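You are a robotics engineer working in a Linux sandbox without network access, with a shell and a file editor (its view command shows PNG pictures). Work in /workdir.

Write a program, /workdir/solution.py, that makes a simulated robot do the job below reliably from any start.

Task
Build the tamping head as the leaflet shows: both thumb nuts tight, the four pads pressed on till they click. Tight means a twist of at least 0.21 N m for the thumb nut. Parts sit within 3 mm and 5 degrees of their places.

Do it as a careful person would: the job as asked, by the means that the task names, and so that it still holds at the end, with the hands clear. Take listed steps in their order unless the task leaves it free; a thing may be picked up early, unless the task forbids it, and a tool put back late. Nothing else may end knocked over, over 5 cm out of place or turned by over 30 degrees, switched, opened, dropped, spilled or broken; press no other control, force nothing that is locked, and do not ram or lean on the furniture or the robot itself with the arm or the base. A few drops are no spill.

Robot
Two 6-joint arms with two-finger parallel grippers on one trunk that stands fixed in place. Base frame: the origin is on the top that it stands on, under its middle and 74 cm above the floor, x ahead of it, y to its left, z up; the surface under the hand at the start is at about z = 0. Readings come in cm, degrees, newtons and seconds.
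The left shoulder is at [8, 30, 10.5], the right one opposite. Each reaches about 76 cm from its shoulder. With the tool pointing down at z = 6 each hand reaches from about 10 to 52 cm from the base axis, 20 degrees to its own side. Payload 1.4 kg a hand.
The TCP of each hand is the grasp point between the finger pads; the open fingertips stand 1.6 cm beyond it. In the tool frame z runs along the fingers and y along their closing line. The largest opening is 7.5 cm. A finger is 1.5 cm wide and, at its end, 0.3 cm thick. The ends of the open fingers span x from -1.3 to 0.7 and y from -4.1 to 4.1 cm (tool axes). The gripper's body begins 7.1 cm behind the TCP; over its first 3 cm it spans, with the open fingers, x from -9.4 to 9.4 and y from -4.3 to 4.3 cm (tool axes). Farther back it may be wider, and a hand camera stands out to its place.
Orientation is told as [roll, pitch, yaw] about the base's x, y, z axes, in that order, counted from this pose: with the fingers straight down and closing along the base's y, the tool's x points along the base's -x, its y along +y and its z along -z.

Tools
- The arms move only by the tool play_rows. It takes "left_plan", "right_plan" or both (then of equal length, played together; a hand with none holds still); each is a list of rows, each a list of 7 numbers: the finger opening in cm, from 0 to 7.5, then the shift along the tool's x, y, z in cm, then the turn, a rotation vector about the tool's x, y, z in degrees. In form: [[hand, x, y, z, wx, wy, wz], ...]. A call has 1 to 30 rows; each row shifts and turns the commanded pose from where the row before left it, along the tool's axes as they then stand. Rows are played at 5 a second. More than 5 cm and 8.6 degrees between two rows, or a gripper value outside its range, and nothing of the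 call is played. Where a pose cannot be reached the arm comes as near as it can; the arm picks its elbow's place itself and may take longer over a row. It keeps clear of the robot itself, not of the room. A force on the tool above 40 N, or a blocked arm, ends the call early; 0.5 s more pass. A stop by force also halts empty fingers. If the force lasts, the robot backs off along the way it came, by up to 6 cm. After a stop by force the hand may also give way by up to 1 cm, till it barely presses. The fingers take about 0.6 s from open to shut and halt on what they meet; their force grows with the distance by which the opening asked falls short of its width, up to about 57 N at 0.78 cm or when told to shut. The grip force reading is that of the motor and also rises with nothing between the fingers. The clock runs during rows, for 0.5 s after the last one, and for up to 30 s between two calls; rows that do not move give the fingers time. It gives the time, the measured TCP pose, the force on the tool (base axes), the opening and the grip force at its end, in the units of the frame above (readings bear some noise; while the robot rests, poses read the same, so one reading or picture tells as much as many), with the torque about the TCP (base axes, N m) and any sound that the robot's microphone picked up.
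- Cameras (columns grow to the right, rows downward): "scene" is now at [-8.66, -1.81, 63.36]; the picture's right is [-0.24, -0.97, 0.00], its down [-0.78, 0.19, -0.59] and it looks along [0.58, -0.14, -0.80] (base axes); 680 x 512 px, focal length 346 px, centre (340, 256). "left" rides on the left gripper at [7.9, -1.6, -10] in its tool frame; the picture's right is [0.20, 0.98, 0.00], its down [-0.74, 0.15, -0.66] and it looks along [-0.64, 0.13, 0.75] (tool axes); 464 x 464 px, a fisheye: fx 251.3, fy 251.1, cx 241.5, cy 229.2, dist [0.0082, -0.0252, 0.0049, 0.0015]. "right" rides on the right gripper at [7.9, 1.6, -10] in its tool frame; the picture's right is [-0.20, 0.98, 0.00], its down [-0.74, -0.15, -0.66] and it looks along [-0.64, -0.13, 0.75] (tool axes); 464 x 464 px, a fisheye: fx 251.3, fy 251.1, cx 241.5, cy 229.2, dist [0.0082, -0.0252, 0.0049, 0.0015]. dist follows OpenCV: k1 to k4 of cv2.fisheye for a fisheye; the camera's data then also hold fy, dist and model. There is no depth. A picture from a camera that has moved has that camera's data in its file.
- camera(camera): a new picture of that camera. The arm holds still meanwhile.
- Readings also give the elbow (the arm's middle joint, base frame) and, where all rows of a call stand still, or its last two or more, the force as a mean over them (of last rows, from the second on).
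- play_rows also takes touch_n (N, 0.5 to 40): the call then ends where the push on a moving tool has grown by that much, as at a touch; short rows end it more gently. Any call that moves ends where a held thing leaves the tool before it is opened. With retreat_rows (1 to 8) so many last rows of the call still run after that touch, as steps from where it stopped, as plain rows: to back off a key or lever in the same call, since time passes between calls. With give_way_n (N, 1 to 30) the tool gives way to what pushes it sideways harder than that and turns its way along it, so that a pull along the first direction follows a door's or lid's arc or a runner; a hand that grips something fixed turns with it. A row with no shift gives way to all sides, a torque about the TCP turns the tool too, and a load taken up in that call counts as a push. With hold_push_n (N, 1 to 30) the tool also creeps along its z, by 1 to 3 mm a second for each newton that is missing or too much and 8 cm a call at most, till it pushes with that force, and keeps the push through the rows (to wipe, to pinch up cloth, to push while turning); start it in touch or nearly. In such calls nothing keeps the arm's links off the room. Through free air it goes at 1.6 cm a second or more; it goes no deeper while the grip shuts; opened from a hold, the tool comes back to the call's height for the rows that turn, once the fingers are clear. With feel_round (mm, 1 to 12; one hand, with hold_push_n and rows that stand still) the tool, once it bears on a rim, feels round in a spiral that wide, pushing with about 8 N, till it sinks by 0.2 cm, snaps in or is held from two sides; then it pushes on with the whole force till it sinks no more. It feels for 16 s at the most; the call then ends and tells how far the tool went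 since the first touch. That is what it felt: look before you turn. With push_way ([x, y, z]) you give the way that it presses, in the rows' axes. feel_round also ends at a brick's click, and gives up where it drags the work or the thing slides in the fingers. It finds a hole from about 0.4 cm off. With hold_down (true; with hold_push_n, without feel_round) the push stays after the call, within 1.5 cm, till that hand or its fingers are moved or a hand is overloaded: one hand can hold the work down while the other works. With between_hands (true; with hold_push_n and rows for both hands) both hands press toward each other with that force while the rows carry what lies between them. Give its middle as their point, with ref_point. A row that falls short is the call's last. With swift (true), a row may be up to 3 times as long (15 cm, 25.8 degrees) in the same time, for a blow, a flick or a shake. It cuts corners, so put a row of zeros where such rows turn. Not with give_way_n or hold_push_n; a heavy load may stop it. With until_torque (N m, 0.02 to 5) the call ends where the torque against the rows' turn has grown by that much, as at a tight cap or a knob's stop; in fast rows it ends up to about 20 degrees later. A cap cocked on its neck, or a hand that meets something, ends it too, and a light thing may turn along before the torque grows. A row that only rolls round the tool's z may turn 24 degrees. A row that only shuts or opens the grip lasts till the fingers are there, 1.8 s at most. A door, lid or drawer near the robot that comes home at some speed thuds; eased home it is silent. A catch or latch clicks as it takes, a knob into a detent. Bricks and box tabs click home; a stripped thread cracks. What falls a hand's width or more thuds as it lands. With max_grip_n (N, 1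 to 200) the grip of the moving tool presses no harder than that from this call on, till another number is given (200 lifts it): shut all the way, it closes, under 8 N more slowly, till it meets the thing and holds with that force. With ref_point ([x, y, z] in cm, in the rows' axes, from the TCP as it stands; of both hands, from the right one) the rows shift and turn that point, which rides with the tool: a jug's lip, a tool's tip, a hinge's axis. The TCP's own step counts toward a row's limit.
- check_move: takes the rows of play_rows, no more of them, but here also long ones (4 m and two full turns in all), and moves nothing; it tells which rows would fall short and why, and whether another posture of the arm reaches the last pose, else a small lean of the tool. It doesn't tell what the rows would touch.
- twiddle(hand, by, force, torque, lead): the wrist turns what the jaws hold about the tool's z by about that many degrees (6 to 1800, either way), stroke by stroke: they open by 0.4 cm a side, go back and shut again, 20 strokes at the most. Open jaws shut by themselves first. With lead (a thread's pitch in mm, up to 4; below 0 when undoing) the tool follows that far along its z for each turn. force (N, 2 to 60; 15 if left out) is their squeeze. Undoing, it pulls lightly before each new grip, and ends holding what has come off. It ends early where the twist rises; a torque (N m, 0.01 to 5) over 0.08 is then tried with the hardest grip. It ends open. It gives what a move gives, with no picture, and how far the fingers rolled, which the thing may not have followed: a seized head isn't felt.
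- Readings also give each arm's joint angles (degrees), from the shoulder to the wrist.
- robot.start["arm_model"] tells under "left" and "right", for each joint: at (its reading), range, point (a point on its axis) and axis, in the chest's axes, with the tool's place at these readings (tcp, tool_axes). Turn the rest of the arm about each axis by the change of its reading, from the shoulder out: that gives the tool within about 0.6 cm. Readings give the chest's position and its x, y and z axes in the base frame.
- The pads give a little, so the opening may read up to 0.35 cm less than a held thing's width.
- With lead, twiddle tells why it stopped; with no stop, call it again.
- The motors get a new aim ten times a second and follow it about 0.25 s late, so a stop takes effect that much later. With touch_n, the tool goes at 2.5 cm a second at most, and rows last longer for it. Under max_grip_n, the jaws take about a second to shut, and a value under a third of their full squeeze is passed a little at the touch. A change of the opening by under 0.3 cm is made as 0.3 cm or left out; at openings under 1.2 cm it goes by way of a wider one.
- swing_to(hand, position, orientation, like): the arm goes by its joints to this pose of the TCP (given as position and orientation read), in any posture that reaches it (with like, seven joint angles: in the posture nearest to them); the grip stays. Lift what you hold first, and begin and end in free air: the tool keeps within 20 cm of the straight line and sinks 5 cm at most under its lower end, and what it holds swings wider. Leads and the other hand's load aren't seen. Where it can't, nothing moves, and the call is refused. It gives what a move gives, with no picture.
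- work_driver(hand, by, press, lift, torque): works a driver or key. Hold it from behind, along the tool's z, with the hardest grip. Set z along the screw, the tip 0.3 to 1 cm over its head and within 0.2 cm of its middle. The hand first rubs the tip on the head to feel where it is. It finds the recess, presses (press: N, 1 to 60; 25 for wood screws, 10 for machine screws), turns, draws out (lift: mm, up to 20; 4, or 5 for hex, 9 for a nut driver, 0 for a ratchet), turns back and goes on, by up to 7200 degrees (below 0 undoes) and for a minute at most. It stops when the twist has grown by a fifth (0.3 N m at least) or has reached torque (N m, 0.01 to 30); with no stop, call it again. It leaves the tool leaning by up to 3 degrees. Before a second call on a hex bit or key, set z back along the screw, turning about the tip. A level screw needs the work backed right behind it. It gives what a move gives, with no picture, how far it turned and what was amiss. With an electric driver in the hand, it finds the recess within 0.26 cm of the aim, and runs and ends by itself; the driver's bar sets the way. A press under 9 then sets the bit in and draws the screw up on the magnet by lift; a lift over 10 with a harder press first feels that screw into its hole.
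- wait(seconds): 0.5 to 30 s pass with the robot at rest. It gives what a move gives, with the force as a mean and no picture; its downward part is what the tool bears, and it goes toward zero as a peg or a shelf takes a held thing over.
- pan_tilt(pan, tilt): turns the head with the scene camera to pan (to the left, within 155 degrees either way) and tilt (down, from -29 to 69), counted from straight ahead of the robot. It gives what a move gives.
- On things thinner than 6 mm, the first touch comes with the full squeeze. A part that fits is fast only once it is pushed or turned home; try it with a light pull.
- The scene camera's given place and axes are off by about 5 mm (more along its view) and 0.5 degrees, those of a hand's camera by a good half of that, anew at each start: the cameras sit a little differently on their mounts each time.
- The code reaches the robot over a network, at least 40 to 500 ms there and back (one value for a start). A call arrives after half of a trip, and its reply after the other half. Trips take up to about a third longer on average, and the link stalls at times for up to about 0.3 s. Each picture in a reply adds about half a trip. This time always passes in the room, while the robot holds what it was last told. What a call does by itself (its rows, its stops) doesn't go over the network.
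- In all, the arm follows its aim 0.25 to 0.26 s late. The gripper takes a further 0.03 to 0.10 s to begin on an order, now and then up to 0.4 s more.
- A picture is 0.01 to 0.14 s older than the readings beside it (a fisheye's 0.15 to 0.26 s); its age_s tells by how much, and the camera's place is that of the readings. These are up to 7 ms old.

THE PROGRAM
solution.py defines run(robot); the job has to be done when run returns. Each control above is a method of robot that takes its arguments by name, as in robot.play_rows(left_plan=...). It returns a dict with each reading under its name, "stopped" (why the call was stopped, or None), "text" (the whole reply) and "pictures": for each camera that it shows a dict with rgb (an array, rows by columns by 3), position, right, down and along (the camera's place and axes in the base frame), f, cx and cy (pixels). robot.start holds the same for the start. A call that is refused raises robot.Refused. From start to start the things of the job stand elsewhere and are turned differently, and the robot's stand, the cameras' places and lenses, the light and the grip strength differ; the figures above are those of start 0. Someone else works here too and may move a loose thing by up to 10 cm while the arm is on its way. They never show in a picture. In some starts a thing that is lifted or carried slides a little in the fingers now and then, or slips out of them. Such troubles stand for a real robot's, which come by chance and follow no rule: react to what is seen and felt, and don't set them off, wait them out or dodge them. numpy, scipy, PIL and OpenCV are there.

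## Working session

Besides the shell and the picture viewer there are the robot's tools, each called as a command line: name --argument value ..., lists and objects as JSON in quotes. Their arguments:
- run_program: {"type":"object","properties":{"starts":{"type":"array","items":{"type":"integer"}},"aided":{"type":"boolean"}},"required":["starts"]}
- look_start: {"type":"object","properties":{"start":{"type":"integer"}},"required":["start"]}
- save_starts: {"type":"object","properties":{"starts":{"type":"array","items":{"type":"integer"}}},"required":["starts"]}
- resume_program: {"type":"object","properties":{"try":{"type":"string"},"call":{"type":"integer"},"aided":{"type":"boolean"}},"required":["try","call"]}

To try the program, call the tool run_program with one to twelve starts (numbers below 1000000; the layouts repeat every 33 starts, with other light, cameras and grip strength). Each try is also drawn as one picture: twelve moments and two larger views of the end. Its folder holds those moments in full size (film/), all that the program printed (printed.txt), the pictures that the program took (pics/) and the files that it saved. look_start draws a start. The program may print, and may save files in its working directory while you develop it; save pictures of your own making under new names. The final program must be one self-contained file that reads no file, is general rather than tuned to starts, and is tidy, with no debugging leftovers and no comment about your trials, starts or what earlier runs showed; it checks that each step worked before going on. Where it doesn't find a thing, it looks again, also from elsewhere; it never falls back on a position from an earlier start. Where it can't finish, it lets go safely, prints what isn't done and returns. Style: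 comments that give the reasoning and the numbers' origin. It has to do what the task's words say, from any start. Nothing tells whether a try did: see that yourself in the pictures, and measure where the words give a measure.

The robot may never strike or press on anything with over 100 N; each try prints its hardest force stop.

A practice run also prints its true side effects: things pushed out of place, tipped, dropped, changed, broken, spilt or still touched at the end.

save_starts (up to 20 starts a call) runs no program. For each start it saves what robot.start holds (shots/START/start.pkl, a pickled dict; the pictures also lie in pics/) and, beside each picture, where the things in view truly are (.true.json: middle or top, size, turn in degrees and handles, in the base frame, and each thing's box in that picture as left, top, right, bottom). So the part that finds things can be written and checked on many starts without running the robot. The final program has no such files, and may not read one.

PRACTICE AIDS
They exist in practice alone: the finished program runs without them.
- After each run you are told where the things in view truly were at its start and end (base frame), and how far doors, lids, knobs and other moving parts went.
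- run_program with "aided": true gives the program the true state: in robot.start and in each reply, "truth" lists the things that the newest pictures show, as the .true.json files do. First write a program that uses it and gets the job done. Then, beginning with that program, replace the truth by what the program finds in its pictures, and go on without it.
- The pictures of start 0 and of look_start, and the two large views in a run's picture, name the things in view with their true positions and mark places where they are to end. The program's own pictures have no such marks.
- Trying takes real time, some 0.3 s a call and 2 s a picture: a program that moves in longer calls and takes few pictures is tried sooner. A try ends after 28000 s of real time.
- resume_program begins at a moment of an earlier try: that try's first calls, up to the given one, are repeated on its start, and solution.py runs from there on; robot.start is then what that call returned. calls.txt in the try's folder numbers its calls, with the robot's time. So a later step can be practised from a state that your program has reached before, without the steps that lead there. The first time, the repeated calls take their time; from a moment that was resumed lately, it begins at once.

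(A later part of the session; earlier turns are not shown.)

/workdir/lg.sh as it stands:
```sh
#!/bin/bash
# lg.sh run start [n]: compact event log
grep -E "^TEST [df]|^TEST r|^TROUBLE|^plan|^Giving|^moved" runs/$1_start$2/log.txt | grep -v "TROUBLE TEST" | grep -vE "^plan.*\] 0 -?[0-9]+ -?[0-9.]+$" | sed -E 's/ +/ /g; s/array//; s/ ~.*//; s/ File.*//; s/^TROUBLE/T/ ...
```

run_program --starts '[15,48,81,2,10,8,13,9,14,1,11,19]' --aided true

```text
start 15: the program ran to its end; ended at 2695 s after 750 calls; force stops 0; side effects: none; picture: runs/041_start15/film.png
truly, at the start (base frame, cm): air manifold middle [31.3, 3.1, 5.0], turned 55.0 degrees; cylinder barrel middle [74.8, 14.7, 2.5], turned -116.0 degrees; piston rod middle [57.7, 18.9, 3.8], turned 7.0 degrees; cylinder barrel middle [70.4, 45.6, 2.5], turned -72.0 degrees; piston rod middle [50.2, 21.7, 3.8], turned -52.0 degrees; cylinder barrel middle [79.6, 30.4, 2.5], turned -101.0 degrees; piston rod middle [47.4, 46.7, 3.8], turned -175.0 degrees; cylinder barrel middle [38.8, 40.1, 2.5], turned 89.0 degrees; piston rod middle [24.5, 31.3, 3.8], turned 140.0 degrees; guide plate middle [32.6, 21.2, 0.6], turned -135.0 degrees; tamping pad middle [47.3, -1.0, 1.3], turned -125.0 degrees; tamping pad middle [34.4, -20.3, 1.3], turned 68.0 degrees; tamping pad middle [6.8, -7.9, 1.3], turned 58.0 degrees; tamping pad middle [15.3, 21.4, 1.3], turned -119.0 degrees; thumb nut middle [12.5, 8.7, 0.9], turned 22.0 degrees; thumb nut middle [36.9, -9.3, 0.9], turned -123.0 degrees
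truly, at the end (base frame, cm): air manifold middle [31.3, 3.1, 5.0], turned 55.0 degrees; cylinder barrel middle [83.1, 9.7, 2.5], turned -116.0 degrees; piston rod middle [57.7, 18.9, 3.8], turned 7.0 degrees; cylinder barrel middle [29.6, 0.7, 4.9], turned -163.0 degrees; piston rod middle [50.2, 21.7, 3.8], turned -52.0 degrees; cylinder barrel middle [26.2, -4.3, 4.9], turned -144.0 degrees; piston rod middle [47.4, 46.7, 3.8], turned -175.0 degrees; cylinder barrel middle [33.0, 5.6, 4.9], turned 36.0 degrees; piston rod middle [24.5, 31.3, 3.8], turned 140.0 degrees; guide plate middle [32.6, 21.2, 0.6], turned -135.0 degrees; tamping pad middle [47.3, -1.0, 1.3], turned -125.0 degrees; tamping pad middle [34.4, -20.3, 1.3], turned 68.0 degrees; tamping pad middle [6.8, -7.9, 1.3], turned 58.0 degrees; tamping pad middle [15.3, 21.4, 1.3], turned -119.0 degrees; thumb nut middle [12.5, 8.7, 0.9], turned 22.0 degrees; thumb nut middle [36.9, -9.3, 0.9], turned -123.0 degrees
ok last ['trouble750', 'end'] troubles 11 real 2227

start 48: the program ran to its end; ended at 764 s after 227 calls; force stops 0; side effects: none; picture: runs/041_start48/film.png
truly, at the start (base frame, cm): air manifold middle [31.3, 3.1, 5.0], turned 55.0 degrees; cylinder barrel middle [74.8, 14.7, 2.5], turned -116.0 degrees; piston rod middle [57.7, 18.9, 3.8], turned 7.0 degrees; cylinder barrel middle [70.4, 45.6, 2.5], turned -72.0 degrees; piston rod middle [50.2, 21.7, 3.8], turned -52.0 degrees; cylinder barrel middle [79.6, 30.4, 2.5], turned -101.0 degrees; piston rod middle [47.4, 46.7, 3.8], turned -175.0 degrees; cylinder barrel middle [38.8, 40.1, 2.5], turned 89.0 degrees; piston rod middle [24.5, 31.3, 3.8], turned 140.0 degrees; guide plate middle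 [32.6, 21.2, 0.6], turned -135.0 degrees; tamping pad middle [47.3, -1.0, 1.3], turned -125.0 degrees; tamping pad middle [34.4, -20.3, 1.3], turned 68.0 degrees; tamping pad middle [6.8, -7.9, 1.3], turned 58.0 degrees; tamping pad middle [15.3, 21.4, 1.3], turned -119.0 degrees; thumb nut middle [12.5, 8.7, 0.9], turned 22.0 degrees; thumb nut middle [36.9, -9.3, 0.9], turned -123.0 degrees
truly, at the end (base frame, cm): air manifold middle [31.3, 3.1, 5.0], turned 55.0 degrees; cylinder barrel middle [26.2, -4.2, 4.9], turned 128.0 degrees; piston rod middle [57.7, 18.9, 3.8], turned 7.0 degrees; cylinder barrel middle [29.6, 0.7, 4.9], turned -168.0 degrees; piston rod middle [50.2, 21.7, 3.8], turned -52.0 degrees; cylinder barrel middle [79.6, 30.4, 2.5], turned -101.0 degrees; piston rod middle [47.4, 46.7, 3.8], turned -175.0 degrees; cylinder barrel middle [33.0, 5.6, 4.9], turned 35.0 degrees; piston rod middle [24.5, 31.3, 3.8], turned 140.0 degrees; guide plate middle [32.6, 21.2, 0.6], turned -135.0 degrees; tamping pad middle [47.3, -1.0, 1.3], turned -125.0 degrees; tamping pad middle [34.4, -20.3, 1.3], turned 68.0 degrees; tamping pad middle [6.8, -7.9, 1.3], turned 58.0 degrees; tamping pad middle [15.3, 21.4, 1.3], turned -119.0 degrees; thumb nut middle [12.5, 8.7, 0.9], turned 22.0 degrees; thumb nut middle [36.9, -9.3, 0.9], turned -123.0 degrees
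ok last ['trouble227', 'end'] troubles 8 real 940

start 81: the program ran to its end; ended at 1941 s after 798 calls; force stops 0; side effects: none; picture: runs/041_start81/film.png
truly, at the start (base frame, cm): air manifold middle [31.3, 3.1, 5.0], turned 55.0 degrees; cylinder barrel middle [74.8, 14.7, 2.5], turned -116.0 degrees; piston rod middle [57.7, 18.9, 3.8], turned 7.0 degrees; cylinder barrel middle [70.4, 45.6, 2.5], turned -72.0 degrees; piston rod middle [50.2, 21.7, 3.8], turned -52.0 degrees; cylinder barrel middle [79.6, 30.4, 2.5], turned -101.0 degrees; piston rod middle [47.4, 46.7, 3.8], turned -175.0 degrees; cylinder barrel middle [38.8, 40.1, 2.5], turned 89.0 degrees; piston rod middle [24.5, 31.3, 3.8], turned 140.0 degrees; guide plate middle [32.6, 21.2, 0.6], turned -135.0 degrees; tamping pad middle [47.3, -1.0, 1.3], turned -125.0 degrees; tamping pad middle [34.4, -20.3, 1.3], turned 68.0 degrees; tamping pad middle [6.8, -7.9, 1.3], turned 58.0 degrees; tamping pad middle [15.3, 21.4, 1.3], turned -119.0 degrees; thumb nut middle [12.5, 8.7, 0.9], turned 22.0 degrees; thumb nut middle [36.9, -9.3, 0.9], turned -123.0 degrees
truly, at the end (base frame, cm): air manifold middle [31.3, 3.1, 5.0], turned 55.0 degrees; cylinder barrel middle [26.2, -4.3, 4.9], turned 133.0 degrees; piston rod middle [26.2, -4.3, 6.8], turned -38.0 degrees; cylinder barrel middle [29.7, 0.7, 4.9], turned -166.0 degrees; cylinder barrel middle [36.4, 10.5, 4.9], turned 151.0 degrees; piston rod middle [29.6, 0.6, 6.8], turned 111.0 degrees; cylinder barrel middle [33.1, 5.6, 4.9], turned 39.0 degrees; piston rod middle [36.5, 10.5, 6.8], turned 125.0 degrees; guide plate middle [31.4, 3.1, 8.0], turned -125.0 degrees; tamping pad middle [33.1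, 5.6, 10.9], turned -141.0 degrees; tamping pad middle [29.6, 0.6, 10.9], turned 103.0 degrees; tamping pad middle [26.2, -4.3, 10.9], turned -16.0 degrees; tamping pad middle [36.5, 10.5, 10.9], turned 176.0 degrees; thumb nut middle [39.2, 14.4, 9.4], turned 3.0 degrees; thumb nut middle [23.5, -8.1, 9.5], turned -109.0 degrees
ok last ['pad0', 'end'] troubles 5 real 2578

start 2: the program ran to its end; ended at 2064 s after 896 calls; force stops 0; side effects: none; picture: runs/041_start2/film.png
truly, at the start (base frame, cm): air manifold middle [33.4, -12.6, 5.0], turned -129.0 degrees; cylinder barrel middle [56.3, 19.4, 2.5], turned 37.0 degrees; piston rod middle [26.1, 18.8, 3.8], turned -126.0 degrees; cylinder barrel middle [22.5, 10.4, 2.5], turned 4.0 degrees; piston rod middle [33.2, 13.6, 3.8], turned 34.0 degrees; cylinder barrel middle [15.7, 13.3, 2.5], turned -171.0 degrees; piston rod middle [57.7, 3.1, 3.8], turned 26.0 degrees; cylinder barrel middle [48.0, 7.6, 2.5], turned -49.0 degrees; piston rod middle [34.5, 31.3, 3.8], turned -8.0 degrees; guide plate middle [12.8, -7.2, 0.6], turned 95.0 degrees; tamping pad middle [30.6, -35.7, 1.3], turned -81.0 degrees; tamping pad middle [41.6, -54.1, 1.3], turned 54.0 degrees; tamping pad middle [20.8, -38.8, 1.3], turned 0.0 degrees; tamping pad middle [23.7, -53.3, 1.3], turned 45.0 degrees; thumb nut middle [37.0, -35.0, 0.9], turned -9.0 degrees; thumb nut middle [35.0, -44.1, 0.9], turned 142.0 degrees
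truly, at the end (base frame, cm): air manifold middle [33.4, -12.6, 5.0], turned -129.0 degrees; cylinder barrel middle [31.5, -14.9, 4.9], turned -13.0 degrees; piston rod middle [31.4, -14.9, 6.8], turned -165.0 degrees; cylinder barrel middle [39.0, -5.6, 4.9], turned -104.0 degrees; piston rod middle [27.7, -19.6, 6.8], turned 66.0 degrees; cylinder barrel middle [27.7, -19.6, 4.9], turned 150.0 degrees; piston rod middle [35.3, -10.3, 6.8], turned 18.0 degrees; cylinder barrel middle [35.3, -10.3, 4.9], turned -99.0 degrees; piston rod middle [39.0, -5.6, 6.8], turned -58.0 degrees; guide plate middle [33.3, -12.6, 8.0], turned 51.0 degrees; tamping pad middle [39.0, -5.6, 10.9], turned -170.0 degrees; tamping pad middle [27.7, -19.6, 10.9], turned 111.0 degrees; tamping pad middle [35.3, -10.3, 10.9], turned 82.0 degrees; tamping pad middle [31.4, -14.9, 10.9], turned 135.0 degrees; thumb nut middle [24.7, -23.2, 9.5], turned -105.0 degrees; thumb nut middle [42.0, -1.9, 9.4], turned 156.0 degrees
ok last ['pad0', 'end'] troubles 5 real 2607

start 10: the program ran to its end; ended at 1442 s after 489 calls; force stops 0; side effects: none; picture: runs/041_start10/film.png
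truly, at the start (base frame, cm): air manifold middle [30.8, -0.5, 5.0], turned -89.0 degrees; cylinder barrel middle [15.9, -0.8, 2.5], turned -9.0 degrees; piston rod middle [42.0, 12.7, 3.8], turned -140.0 degrees; cylinder barrel middle [49.2, 31.0, 2.5], turned 81.0 degrees; piston rod middle [44.2, 7.1, 3.8], turned -93.0 degrees; cylinder barrel middle [9.8, -6.0, 2.5], turned 116.0 degrees; piston rod middle [51.5, -2.3, 3.8], turned 136.0 degrees; cylinder barrel middle [28.8, 34.2, 2.5], turned -18.0 degrees; piston rod middle [12.4, 17.5, 3.8], turned 146.0 degrees; guide plate middle [23.0, -2.0, 0.6], turned -90.0 degrees; tamping pad middle [36.6, -27.7, 1.3], turned -163.0 degrees; tamping pad middle [21.1, -24.1, 1.3], turned -98.0 degrees; tamping pad middle [43.6, -1.2, 1.3], turned 164.0 degrees; tamping pad middle [39.1, -21.0, 1.3], turned 179.0 degrees; thumb nut middle [48.4, -40.1, 0.9], turned -47.0 degrees; thumb nut middle [28.6, -31.8, 0.9], turned 17.0 degrees
truly, at the end (base frame, cm): air manifold middle [30.8, -0.5, 5.0], turned -89.0 degrees; cylinder barrel middle [30.8, -3.4, 4.9], turned 1.0 degrees; piston rod middle [39.7, 14.7, 1.0], turned -131.0 degrees; cylinder barrel middle [30.7, 2.5, 4.9], turned 31.0 degrees; piston rod middle [30.7, 2.5, 6.8], turned -112.0 degrees; cylinder barrel middle [30.9, -9.5, 4.9], turned -174.0 degrees; piston rod middle [30.9, -9.4, 6.8], turned 147.0 degrees; cylinder barrel middle [30.6, 8.5, 4.9], turned -41.0 degrees; piston rod middle [30.5, 8.5, 6.8], turned 137.0 degrees; guide plate middle [23.0, -2.0, 0.6], turned -90.0 degrees; tamping pad middle [36.6, -27.7, 1.3], turned -163.0 degrees; tamping pad middle [21.1, -24.1, 1.3], turned -98.0 degrees; tamping pad middle [43.6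, -1.2, 1.3], turned 164.0 degrees; tamping pad middle [39.1, -21.0, 1.3], turned 179.0 degrees; thumb nut middle [48.4, -40.1, 0.9], turned -47.0 degrees; thumb nut middle [28.6, -31.8, 0.9], turned 17.0 degrees
ok last ['trouble489', 'end'] troubles 10 real 1580

start 8: the program ran to its end; ended at 2737 s after 1063 calls; force stops 0; side effects: none; picture: runs/041_start8/film.png
truly, at the start (base frame, cm): air manifold middle [38.2, 14.6, 5.0], turned -134.0 degrees; cylinder barrel middle [37.0, -2.0, 2.5], turned -105.0 degrees; piston rod middle [52.2, 35.5, 3.8], turned -55.0 degrees; piston rod middle [47.1, 11.6, 3.8], turned 86.0 degrees; cylinder barrel middle [43.5, 31.8, 2.5], turned 165.0 degrees; piston rod middle [56.8, 39.2, 3.8], turned 167.0 degrees; cylinder barrel middle [36.1, 43.2, 2.5], turned 65.0 degrees; piston rod middle [53.1, 12.7, 3.8], turned 137.0 degrees; guide plate middle [26.7, 19.5, 0.6], turned -148.0 degrees; tamping pad middle [19.7, -14.4, 1.3], turned 58.0 degrees; tamping pad middle [21.3, 0.0, 1.3], turned 37.0 degrees; tamping pad middle [7.0, -15.3, 1.3], turned -41.0 degrees; tamping pad middle [26.1, -21.0, 1.3], turned 178.0 degrees; thumb nut middle [25.4, -9.3, 0.9], turned 102.0 degrees; thumb nut middle [16.0, -7.7, 0.9], turned -137.0 degrees; piston seals carton middle [26.9, -46.7, 4.0], turned -139.0 degrees
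truly, at the end (base frame, cm): air manifold middle [38.2, 14.6, 5.0], turned -133.0 degrees; cylinder barrel middle [36.1, 12.5, 4.9], turned 7.0 degrees; cylinder barrel middle [44.3, 21.2, 4.9], turned -15.0 degrees; cylinder barrel middle [40.2, 16.8, 4.9], turned 141.0 degrees; cylinder barrel middle [32.0, 8.1, 4.9], turned 61.0 degrees; guide plate middle [38.1, 14.6, 8.0], turned -133.0 degrees; tamping pad middle [40.2, 16.8, 10.9], turned 106.0 degrees; tamping pad middle [44.3, 21.2, 10.9], turned -155.0 degrees; tamping pad middle [36.0, 12.4, 10.9], turned -152.0 degrees; tamping pad middle [31.9, 8.1, 10.9], turned -146.0 degrees; thumb nut middle [47.6, 24.6, 9.4], turned 148.0 degrees; thumb nut middle [28.8, 4.7, 9.5], turned -144.0 degrees
ok last ['pad0', 'end'] troubles 7 real 3338

start 13: the program ran to its end; ended at 3073 s after 1107 calls; force stops 0; side effects: none; picture: runs/041_start13/film.png
truly, at the start (base frame, cm): air manifold middle [38.1, 12.8, 5.0], turned -133.0 degrees; cylinder barrel middle [40.0, 37.1, 2.5], turned -148.0 degrees; piston rod middle [57.0, 52.5, 3.8], turned -64.0 degrees; cylinder barrel middle [60.4, 15.7, 2.5], turned -75.0 degrees; piston rod middle [66.0, 20.4, 3.8], turned -51.0 degrees; cylinder barrel middle [54.5, 32.8, 2.5], turned -38.0 degrees; piston rod middle [48.6, 12.8, 3.8], turned 30.0 degrees; cylinder barrel middle [47.1, 36.3, 2.5], turned 63.0 degrees; piston rod middle [79.2, 25.9, 3.8], turned 95.0 degrees; guide plate middle [24.7, 19.6, 0.6], turned -123.0 degrees; tamping pad middle [45.3, 5.6, 1.3], turned -100.0 degrees; tamping pad middle [18.8, -8.0, 1.3], turned 85.0 degrees; tamping pad middle [28.7, -9.6, 1.3], turned 24.0 degrees; tamping pad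 middle [22.3, -19.1, 1.3], turned 1.0 degrees; thumb nut middle [22.5, -0.3, 0.9], turned 22.0 degrees; thumb nut middle [14.8, -1.1, 0.9], turned -50.0 degrees
truly, at the end (base frame, cm): air manifold middle [38.1, 12.8, 5.0], turned -133.0 degrees; cylinder barrel middle [40.2, 15.0, 4.9], turned 179.0 degrees; cylinder barrel middle [44.2, 19.4, 4.9], turned -35.0 degrees; cylinder barrel middle [32.0, 6.2, 4.9], turned -21.0 degrees; cylinder barrel middle [36.1, 10.6, 4.9], turned -170.0 degrees; guide plate middle [38.1, 12.9, 8.0], turned -133.0 degrees; tamping pad middle [32.0, 6.2, 10.9], turned -83.0 degrees; tamping pad middle [36.1, 10.6, 10.9], turned -143.0 degrees; tamping pad middle [40.1, 15.0, 10.9], turned 61.0 degrees; tamping pad middle [44.2, 19.4, 10.9], turned 108.0 degrees; thumb nut middle [28.8, 2.7, 9.5], turned 87.0 degrees; thumb nut middle [47.4, 22.8, 9.4], turned 76.0 degrees
ok last ['pad0', 'end'] troubles 8 real 3645

start 9: the program ran to its end; ended at 3663 s after 1302 calls; force stops 0; side effects: none; picture: runs/041_start9/film.png
truly, at the start (base frame, cm): air manifold middle [39.6, 17.3, 5.0], turned -133.0 degrees; cylinder barrel middle [37.1, 40.3, 2.5], turned -116.0 degrees; piston rod middle [58.5, 40.8, 3.8], turned -55.0 degrees; cylinder barrel middle [59.6, 55.7, 2.5], turned 33.0 degrees; piston rod middle [46.7, 38.8, 3.8], turned -63.0 degrees; cylinder barrel middle [52.1, 6.3, 2.5], turned -93.0 degrees; piston rod middle [56.0, 18.7, 3.8], turned -94.0 degrees; cylinder barrel middle [41.1, 7.7, 2.5], turned -145.0 degrees; piston rod middle [75.6, 41.2, 3.8], turned 48.0 degrees; guide plate middle [33.6, 22.9, 0.6], turned -136.0 degrees; tamping pad middle [13.4, -2.1,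 1.3], turned 14.0 degrees; tamping pad middle [20.1, -20.1, 1.3], turned -21.0 degrees; tamping pad middle [46.4, -0.7, 1.3], turned -122.0 degrees; tamping pad middle [31.5, -4.5, 1.3], turned 96.0 degrees; thumb nut middle [17.2, 23.1, 0.9], turned -83.0 degrees; thumb nut middle [8.7, 5.1, 0.9], turned 101.0 degrees
truly, at the end (base frame, cm): air manifold middle [39.6, 17.3, 5.0], turned -133.0 degrees; cylinder barrel middle [37.5, 15.2, 4.9], turned -158.0 degrees; piston rod middle [37.5, 15.2, 6.8], turned -84.0 degrees; cylinder barrel middle [41.6, 19.6, 4.9], turned 48.0 degrees; cylinder barrel middle [45.7, 23.9, 4.9], turned -32.0 degrees; cylinder barrel middle [33.4, 10.8, 4.9], turned 168.0 degrees; guide plate middle [39.5, 17.3, 8.0], turned -133.0 degrees; tamping pad middle [33.4, 10.7, 10.9], turned 142.0 degrees; tamping pad middle [41.6, 19.5, 10.9], turned 96.0 degrees; tamping pad middle [45.6, 23.9, 10.9], turned 139.0 degrees; tamping pad middle [37.5, 15.2, 10.9], turned 123.0 degrees; thumb nut middle [48.9, 27.4, 9.4], turned 118.0 degrees; thumb nut middle [30.2, 7.3, 9.5], turned 143.0 degrees
ok last ['pad0', 'end'] troubles 13 real 3995

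start 14: the program ran to its end; ended at 1402 s after 567 calls; force stops 0; side effects: none; picture: runs/041_start14/film.png
truly, at the start (base frame, cm): air manifold middle [34.7, 7.2, 5.0], turned -134.0 degrees; cylinder barrel middle [43.4, 47.2, 2.5], turned -161.0 degrees; piston rod middle [68.1, 24.4, 3.8], turned 21.0 degrees; cylinder barrel middle [51.4, 34.4, 2.5], turned 59.0 degrees; piston rod middle [55.0, 10.2, 3.8], turned 88.0 degrees; cylinder barrel middle [61.2, 43.6, 2.5], turned 144.0 degrees; piston rod middle [76.6, 28.3, 3.8], turned -142.0 degrees; cylinder barrel middle [44.4, -1.0, 2.5], turned 66.0 degrees; piston rod middle [53.4, 48.3, 3.8], turned -134.0 degrees; guide plate middle [27.7, 30.3, 0.6], turned 64.0 degrees; tamping pad middle [36.2, -9.6, 1.3], turned -18.0 degrees; tamping pad middle [17.1, -10.4, 1.3], turned -75.0 degrees; tamping pad middle [6.1, -13.9, 1.3], turned -166.0 degrees; tamping pad middle [28.2, -12.3, 1.3], turned -172.0 degrees; thumb nut middle [14.7, 15.8, 0.9], turned -10.0 degrees; thumb nut middle [34.0, -3.5, 0.9], turned 133.0 degrees
truly, at the end (base frame, cm): air manifold middle [34.7, 7.1, 5.0], turned -133.0 degrees; cylinder barrel middle [40.2, -2.6, 1.5], turned 47.0 degrees; piston rod middle [39.9, -2.5, 1.1], turned 52.0 degrees; cylinder barrel middle [42.9, 2.0, 1.5], turned 21.0 degrees; piston rod middle [43.3, 0.8, 1.4], turned -134.0 degrees; cylinder barrel middle [46.0, 5.3, 1.5], turned -134.0 degrees; piston rod middle [30.3, -7.0, 1.4], turned -41.0 degrees; cylinder barrel middle [31.2, -6.1, 1.5], turned 142.0 degrees; piston rod middle [46.4, 4.9, 1.2], turned -144.0 degrees; guide plate middle [26.0, 7.2, 0.6], turned 47.0 degrees; tamping pad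 middle [36.2, -9.6, 1.3], turned -18.0 degrees; tamping pad middle [17.1, -10.4, 1.3], turned -75.0 degrees; tamping pad middle [6.1, -13.9, 1.3], turned -166.0 degrees; tamping pad middle [28.2, -12.4, 1.3], turned -173.0 degrees; thumb nut middle [14.7, 15.8, 0.9], turned -10.0 degrees; thumb nut middle [34.3, -3.4, 0.9], turned 141.0 degrees
ok last ['trouble567', 'end'] troubles 12 real 1566

start 1: the program ran to its end; ended at 2480 s after 958 calls; force stops 0; side effects: none; picture: runs/041_start1/film.png
truly, at the start (base frame, cm): air manifold middle [42.2, -21.4, 5.0], turned 69.0 degrees; cylinder barrel middle [30.8, 16.3, 2.5], turned 105.0 degrees; piston rod middle [23.1, 1.9, 3.8], turned 40.0 degrees; cylinder barrel middle [29.5, -2.6, 2.5], turned -141.0 degrees; piston rod middle [16.1, 8.1, 3.8], turned 131.0 degrees; cylinder barrel middle [59.7, 3.1, 2.5], turned 77.0 degrees; piston rod middle [32.6, 9.4, 3.8], turned -52.0 degrees; cylinder barrel middle [5.0, -7.3, 2.5], turned -25.0 degrees; piston rod middle [34.1, 2.6, 3.8], turned -90.0 degrees; guide plate middle [16.1, -16.1, 0.6], turned -4.0 degrees; tamping pad middle [21.3, -26.4, 1.3], turned 16.0 degrees; tamping pad middle [23.8, -52.9, 1.3], turned 45.0 degrees; tamping pad middle [46.2, -48.7, 1.3], turned 125.0 degrees; tamping pad middle [37.9, -51.6, 1.3], turned 18.0 degrees; thumb nut middle [27.9, -41.5, 0.9], turned 61.0 degrees; thumb nut middle [39.4, -43.1, 0.9], turned 146.0 degrees
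truly, at the end (base frame, cm): air manifold middle [42.2, -21.4, 5.0], turned 69.0 degrees; cylinder barrel middle [41.2, -24.2, 4.9], turned 54.0 degrees; piston rod middle [39.1, -29.8, 6.8], turned -21.0 degrees; cylinder barrel middle [39.1, -29.8, 4.9], turned -136.0 degrees; piston rod middle [41.2, -24.2, 6.8], turned 99.0 degrees; cylinder barrel middle [45.3, -12.9, 4.9], turned 66.0 degrees; piston rod middle [43.2, -18.6, 6.8], turned -93.0 degrees; cylinder barrel middle [43.2, -18.6, 4.9], turned -75.0 degrees; piston rod middle [45.3, -13.0, 6.8], turned 109.0 degrees; guide plate middle [42.2, -21.4, 8.0], turned 69.0 degrees; tamping pad middle [39.1, -29.8, 10.9], turned 74.0 degrees; tamping pad middle [41.2, -24.2, 10.9], turned 115.0 degrees; tamping pad middle [45.3, -13.0, 10.9], turned -109.0 degrees; tamping pad middle [43.2, -18.6, 10.9], turned 87.0 degrees; thumb nut middle [37.4, -34.2, 9.5], turned 76.0 degrees; thumb nut middle [47.0, -8.5, 9.4], turned 47.0 degrees
ok last ['pad0', 'end'] troubles 7 real 2995

start 11: the program ran to its end; ended at 2496 s after 982 calls; force stops 0; side effects: none; picture: runs/041_start11/film.png
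truly, at the start (base frame, cm): air manifold middle [33.5, 11.3, 5.0], turned -90.0 degrees; cylinder barrel middle [33.3, 38.2, 2.5], turned 138.0 degrees; piston rod middle [27.4, 43.5, 3.8], turned 32.0 degrees; cylinder barrel middle [22.5, 13.2, 2.5], turned -8.0 degrees; piston rod middle [42.5, 20.2, 3.8], turned 91.0 degrees; cylinder barrel middle [46.5, 53.9, 2.5], turned -105.0 degrees; piston rod middle [26.8, 31.2, 3.8], turned 95.0 degrees; cylinder barrel middle [43.3, 10.9, 2.5], turned 177.0 degrees; piston rod middle [23.0, 23.7, 3.8], turned -82.0 degrees; guide plate middle [14.3, 0.3, 0.6], turned -92.0 degrees; tamping pad middle [34.4, -12.6, 1.3], turned -132.0 degrees; tamping pad middle [42.0, -2.4, 1.3], turned -23.0 degrees; tamping pad middle [31.3, -23.7, 1.3], turned -133.0 degrees; tamping pad middle [35.5, -33.3, 1.3], turned -39.0 degrees; thumb nut middle [21.2, 1.4, 0.9], turned 53.0 degrees; thumb nut middle [47.4, 5.5, 0.9], turned -33.0 degrees
truly, at the end (base frame, cm): air manifold middle [33.5, 11.3, 5.0], turned -90.0 degrees; cylinder barrel middle [33.4, 14.3, 4.9], turned 85.0 degrees; cylinder barrel middle [33.3, 20.3, 4.9], turned -146.0 degrees; cylinder barrel middle [33.5, 2.3, 4.9], turned 155.0 degrees; piston rod middle [33.4, 14.3, 6.8], turned 65.0 degrees; cylinder barrel middle [33.4, 8.3, 4.9], turned 116.0 degrees; guide plate middle [33.4, 11.3, 8.0], turned -90.0 degrees; tamping pad middle [33.4, 14.3, 10.9], turned -102.0 degrees; tamping pad middle [33.4, 8.3, 10.9], turned -3.0 degrees; tamping pad middle [33.5, 2.3, 10.9], turned -92.0 degrees; tamping pad middle [33.3, 20.3, 10.9], turned 62.0 degrees; thumb nut middle [33.5, -2.4, 9.4], turned -63.0 degrees; thumb nut middle [33.4, 25.0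, 9.5], turned -11.0 degrees
ok last ['pad0', 'end'] troubles 7 real 3019

start 19: the program ran to its end; ended at 2080 s after 835 calls; force stops 0; side effects: none; picture: runs/041_start19/film.png
truly, at the start (base frame, cm): air manifold middle [38.9, -9.0, 5.0], turned 123.0 degrees; cylinder barrel middle [22.0, 17.3, 2.5], turned 5.0 degrees; piston rod middle [55.6, 9.2, 3.8], turned 110.0 degrees; cylinder barrel middle [12.7, -11.1, 2.5], turned 116.0 degrees; piston rod middle [15.9, 22.7, 3.8], turned 122.0 degrees; cylinder barrel middle [19.0, 8.4, 2.5], turned 118.0 degrees; piston rod middle [28.2, 36.3, 3.8], turned -92.0 degrees; cylinder barrel middle [29.7, 28.0, 2.5], turned -133.0 degrees; piston rod middle [54.0, 26.7, 3.8], turned -103.0 degrees; guide plate middle [23.0, -12.0, 0.6], turned -90.0 degrees; tamping pad middle [41.4, -32.2, 1.3], turned 134.0 degrees; tamping pad middle [20.0, -43.9, 1.3], turned 53.0 degrees; tamping pad middle [31.7, -35.4, 1.3], turned -160.0 degrees; tamping pad middle [16.2, -22.2, 1.3], turned 122.0 degrees; thumb nut middle [36.9, -42.5, 0.9], turned 59.0 degrees; thumb nut middle [48.6, -30.0, 0.9], turned -99.0 degrees
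truly, at the end (base frame, cm): air manifold middle [38.9, -9.0, 5.0], turned 123.0 degrees; cylinder barrel middle [33.9, -1.5, 4.9], turned -2.0 degrees; piston rod middle [37.2, -6.5, 6.8], turned 83.0 degrees; cylinder barrel middle [40.5, -11.5, 4.9], turned 68.0 degrees; piston rod middle [43.8, -16.6, 6.8], turned 74.0 degrees; cylinder barrel middle [43.8, -16.6, 4.9], turned 57.0 degrees; piston rod middle [33.9, -1.5, 6.8], turned -159.0 degrees; cylinder barrel middle [37.2, -6.5, 4.9], turned -179.0 degrees; piston rod middle [40.5, -11.5, 6.8], turned -147.0 degrees; guide plate middle [38.9, -9.0, 8.0], turned -57.0 degrees; tamping pad middle [41.4, -32.2, 1.3], turned 134.0 degrees; tamping pad middle [20.0, -43.9, 1.3], turned 53.0 degrees; tamping pad middle [31.7, -35.4, 1.3], turned -160.0 degrees; tamping pad middle [24.5, -1.3, 2.1], turned 150.0 degrees; thumb nut middle [31.4, 2.5, 9.5], turned 128.0 degrees; thumb nut middle [46.4, -20.5, 9.4], turned 118.0 degrees
ValueError('not enough values to unpack (expected 5, got 1)') last ['nut0', 'tight'] troubles 4 real 2720
```

```bash
cd /workdir; for s in 15 48 81 10 14; do echo "== $s"; ./lg.sh 041 $s 22; done; grep -h "TEST shove" runs/041_start*/log.txt | cut -c1-150
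```

```text
== 15
plan barrel 5 left [69 46] 0 50 (([20., 2]), 0)
plan barrel 14 left [78 31] 0 67 (([ 22., -22]), 0)
T the left hand cannot get there 125 ^^^^^^^^^^^^^^^^^^^^^^^^^^^^^^^^^^^^^^^^
plan barrel 9 left [74 14] 0 60 (([18., 0]), 0)
moved barrel [74 14 -0] [82 9 -0]
T a barrel rests otherwise than it seemed to 137
T no arm can get a barrel to its place 159
plan barrel 18 left [79 31] 0 67 (([ 22., -22]), 0)
T no arm can get a barrel to its place 295
T no barrel is to be seen 360
T no barrel is to be seen 425
T no barrel is to be seen 490
T no barrel is to be seen 555
T no barrel is to be seen 620
T no barrel is to be seen 685
T no barrel is to be seen 750
Giving up, as no barrel is to be seen 
== 48
plan barrel 5 left [68 45 ] 0 50 (([20., 2]), 0)
plan barrel 8 left [73 15 ] 0 60 (([18., 0]), 0)
plan barrel 12 left [78 29] 0 67 (([48., 38]), 0)
T the left hand cannot get there 184 ^^^^^^^^^^^^^^^^^^^^^^^^^^^^^^^^^^^^^^^^
T no arm can get a barrel to its place 188
plan barrel 17 left [77 29] 0 67 (([48., 38]), 0)
T the left hand cannot get there 197 ^^^^^^^^^^^^^^^^^^^^^^^^^^^^^^^^^^^^^^^^
T no arm can get a barrel to its place 201
plan barrel 22 left [77 29] 0 67 (([48., 38]), 0)
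T the left hand cannot get there 210 ^^^^^^^^^^^^^^^^^^^^^^^^^^^^^^^^^^^^^^^^
T no arm can get a barrel to its place 214
plan barrel 27 left [77 29] 0 67 (([48., 38]), 0)
T the left hand cannot get there 223 ^^^^^^^^^^^^^^^^^^^^^^^^^^^^^^^^^^^^^^^^
T no arm can get a barrel to its place 227
Giving up, as no arm can get a barrel to its place 
== 81
plan barrel 5 left [69 45] 0 50 (([20., 2]), 0)
plan barrel 8 left [74 15] 0 60 (([18., 0]), 0)
plan barrel 12 left [78 30] 0 67 (([46., 38]), 0)
T the left hand cannot get there 169 ^^^^^^^^^^^^^^^^^^^^^^^^^^^^^^^^^^^^^^^^
T no arm can get a barrel to its place 185
plan barrel 17 left [79 30] 0 67 (([46., 38]), 0)
moved barrel [80 30 -0] [79 35 -0]
T a barrel rests otherwise than it seemed to 200
plan barrel 13 left [79 35] 0 67 (([46., 38]), 0)
T the left hand cannot get there 202 ^^^^^^^^^^^^^^^^^^^^^^^^^^^^^^^^^^^^^^^^
T no arm can get a barrel to its place 206
plan barrel 17 left [78 36 ] 0 67 (([48., 38]), 0)
== 10
TEST drop barrel 0 [28 34 0 ] 59
plan barrel 5 left [28 35] 90 50 (([32., 20]), 0)
TEST drop piston rod 0 [41 12 0 ] 212
plan piston rod 9 left [39 15] 96 -50 (([26., 30]), 0)
T the left hand cannot get there 339 ^^^^^^^^^^^^^^^^^^^^^^^^^^^^^^^^^^^^^^^^
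T no arm can get a piston rod to its place 344
T no arm can get a piston rod to its place 368
T no arm can get a piston rod to its place 392
T no arm can get a piston rod to its place 417
T no arm can get a piston rod to its place 441
T no arm can get a piston rod to its place 465
T no arm can get a piston rod to its place 489
Giving up, as no arm can get a piston rod to its place 
== 14
TEST drop barrel 1 [44 -1 0 ] 60
plan barrel 10 left [44 -1] 90 -80 (([42., 28]), 90)
plan barrel 5 right [42 27] 90 -40 (([ 22., -28]), 0)
T a barrel is not between the fingers 186
plan barrel 9 left [42 27] 90 -50 (([22., 38]), 0)
T a barrel is not between the fingers 198
plan barrel 11 right [42 27] 90 -40 (([ 22., -28]), 0)
TEST drop piston rod 0 [53 48 0 ] 268
plan piston rod 6 left [76 28] 0 60 (([40., 36]), 0)
plan piston rod 8 left [53 46] 96 70 (([46., 24]), 0)
moved guide plate [27 30 0] [35 39 0]
T a guide plate rests otherwise than it seemed to 463
T a guide plate has not stayed in its place 511
T no arm can get a guide plate to its place 522
T no arm can get a guide plate to its place 531
T no arm can get a guide plate to its place 540
T no arm can get a guide plate to its place 549
T no arm can get a guide plate to its place 558
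T no arm can get a guide plate to its place 567
Giving up, as no arm can get a guide plate to its place 
TEST shove 3.1 left [41.85 26.88 -0.28] [45.35 26.89 -0.28] [ 37.15  26.88   1.63  -0.11 160.     0.02] 326
TEST shoved [44.61 27.06 -0.29] 0.7704631273721333 337
TEST shove 5.6 left [65.75 29.11  0.01] [68.21 26.63  0.01] [ 62.18  32.54   1.74  42.59 134.51 -15.5 ] 147
TEST shoved [68.3  26.63 -0.12] 1.0936466667332951 159
TEST shove 7.4 left [65.63 28.89 -0.22] [68.08 26.4  -0.22] [ 62.02  32.23   1.5   30.91 137.13 -11.25] 173
TEST shoved [68.49 26.38 -0.29] 0.8453253916803846 185
```

```bash
cd /workdir && sed -n '/^MARK rod0/,$p' runs/041_start14/log.txt | cut -c1-170 | head -50
```

```text
MARK rod0 call 455
plan guide plate 2.0 left [27.71 30.63] 0 10 0.0
moved guide plate [27.76 30.62  0.22] [35.16 39.26  0.19]
TROUBLE a guide plate rests otherwise than it seemed to 463 ~~~~~~~~~~^^^^^^^^^^^^^^^^^
MARK trouble463 call 463
Trying again, as a guide plate rests otherwise than it seemed to.
plan guide plate 1.9 left [35.16 39.26] 0 10 0.0
  picked [-0.05 -0.1  -0.05 -0.28  0.05 -0.14] 4.38 475
  held [-0.02  0.03 -0.04  0.12 -0.45  0.32] 0.67 173
  aside [85, 85, np.int64(81), np.int64(0), np.int64(0)]
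  held [ 0.16 -0.01 -0.66 -0.01 -5.86 -1.15] 0.31 79
  held [  0.4    0.01  -0.13  -0.17 -20.64  -0.72] 0.85 168
  work [-0.19  0.01 -0.05  0.05  0.12 -0.06] 0.63 74
  dip [0. 0.] [ 1.84 -2.31] z -0.71 press 0.84 [-4.08  2.58  4.63] 497
  sink [-0.83  2.46  2.18  3.77  1.72 -3.55]
  sink [-0.44  2.6   0.86  5.09  0.39 -2.48]
  sink [-0.66  2.54 -0.06  4.92  1.3  -2.05]
  inspect False [-0.1   0.42  0.13 -0.44 -0.17  0.11] 0.13 28
  inspect False [ 0.    0.18  0.09 -0.23 -0.2   0.23] 0.14 22
  inspect False [ 0.04  0.2   0.06 -0.42 -0.21  0.33] 0.03 5
  inspect False [ 0.05  0.24 -0.04 -1.39  0.29  0.56] 0.30 75
TROUBLE a guide plate has not stayed in its place 511 ~~~~~~~~~~~~^^^^^^^^^^^
MARK trouble511 call 511
Trying again, as a guide plate has not stayed in its place.
survey None [] [('leaflet', 54.0, -2.0), ('piston holder', 62.0, 25.0), ('carton', 28.0, -46.0), ('carton', -27.0, -50.0)]
  rests thumb nut 0 -> 47 0.77 521
TROUBLE no arm can get a guide plate to its place 522 ~~~~~~~~~^^^^^^^^^^^^^^^^^^^^^^^^^
MARK trouble522 call 522
Trying again, as no arm can get a guide plate to its place.
survey None [] [('leaflet', 54.0, -2.0), ('piston holder', 62.0, 25.0), ('carton', 28.0, -46.0), ('carton', -27.0, -50.0)]
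TROUBLE no arm can get a guide plate to its place 531 ~~~~~~~~~^^^^^^^^^^^^^^^^^^^^^^^^^
MARK trouble531 call 531
Trying again, as no arm can get a guide plate to its place.
survey None [] [('leaflet', 54.0, -2.0), ('piston holder', 62.0, 25.0), ('carton', 28.0, -46.0), ('carton', -27.0, -50.0)]
TROUBLE no arm can get a guide plate to its place 540 ~~~~~~~~~^^^^^^^^^^^^^^^^^^^^^^^^^
MARK trouble540 call 540
Trying again, as no arm can get a guide plate to its place.
survey None [] [('leaflet', 54.0, -2.0), ('piston holder', 62.0, 25.0), ('carton', 28.0, -46.0), ('carton', -27.0, -50.0)]
TROUBLE no arm can get a guide plate to its place 549 ~~~~~~~~~^^^^^^^^^^^^^^^^^^^^^^^^^
MARK trouble549 call 549
Trying again, as no arm can get a guide plate to its place.
survey None [] [('leaflet', 54.0, -2.0), ('piston holder', 62.0, 25.0), ('carton', 28.0, -46.0), ('carton', -27.0, -50.0)]
TROUBLE no arm can get a guide plate to its place 558 ~~~~~~~~~^^^^^^^^^^^^^^^^^^^^^^^^^
MARK trouble558 call 558
Trying again, as no arm can get a guide plate to its place.
survey None [] [('leaflet', 54.0, -2.0), ('piston holder', 62.0, 25.0), ('carton', 28.0, -46.0), ('carton', -27.0, -50.0)]
TROUBLE no arm can get a guide plate to its place 567 ~~~~~~~~~^^^^^^^^^^^^^^^^^^^^^^^^^
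MARK trouble567 call 567
Giving up, as no arm can get a guide plate to its place. Not done: fitting the guide plate, starting the thumb nuts, tightening the thumb nuts, pressing the pads on.
MARK end call 567
```

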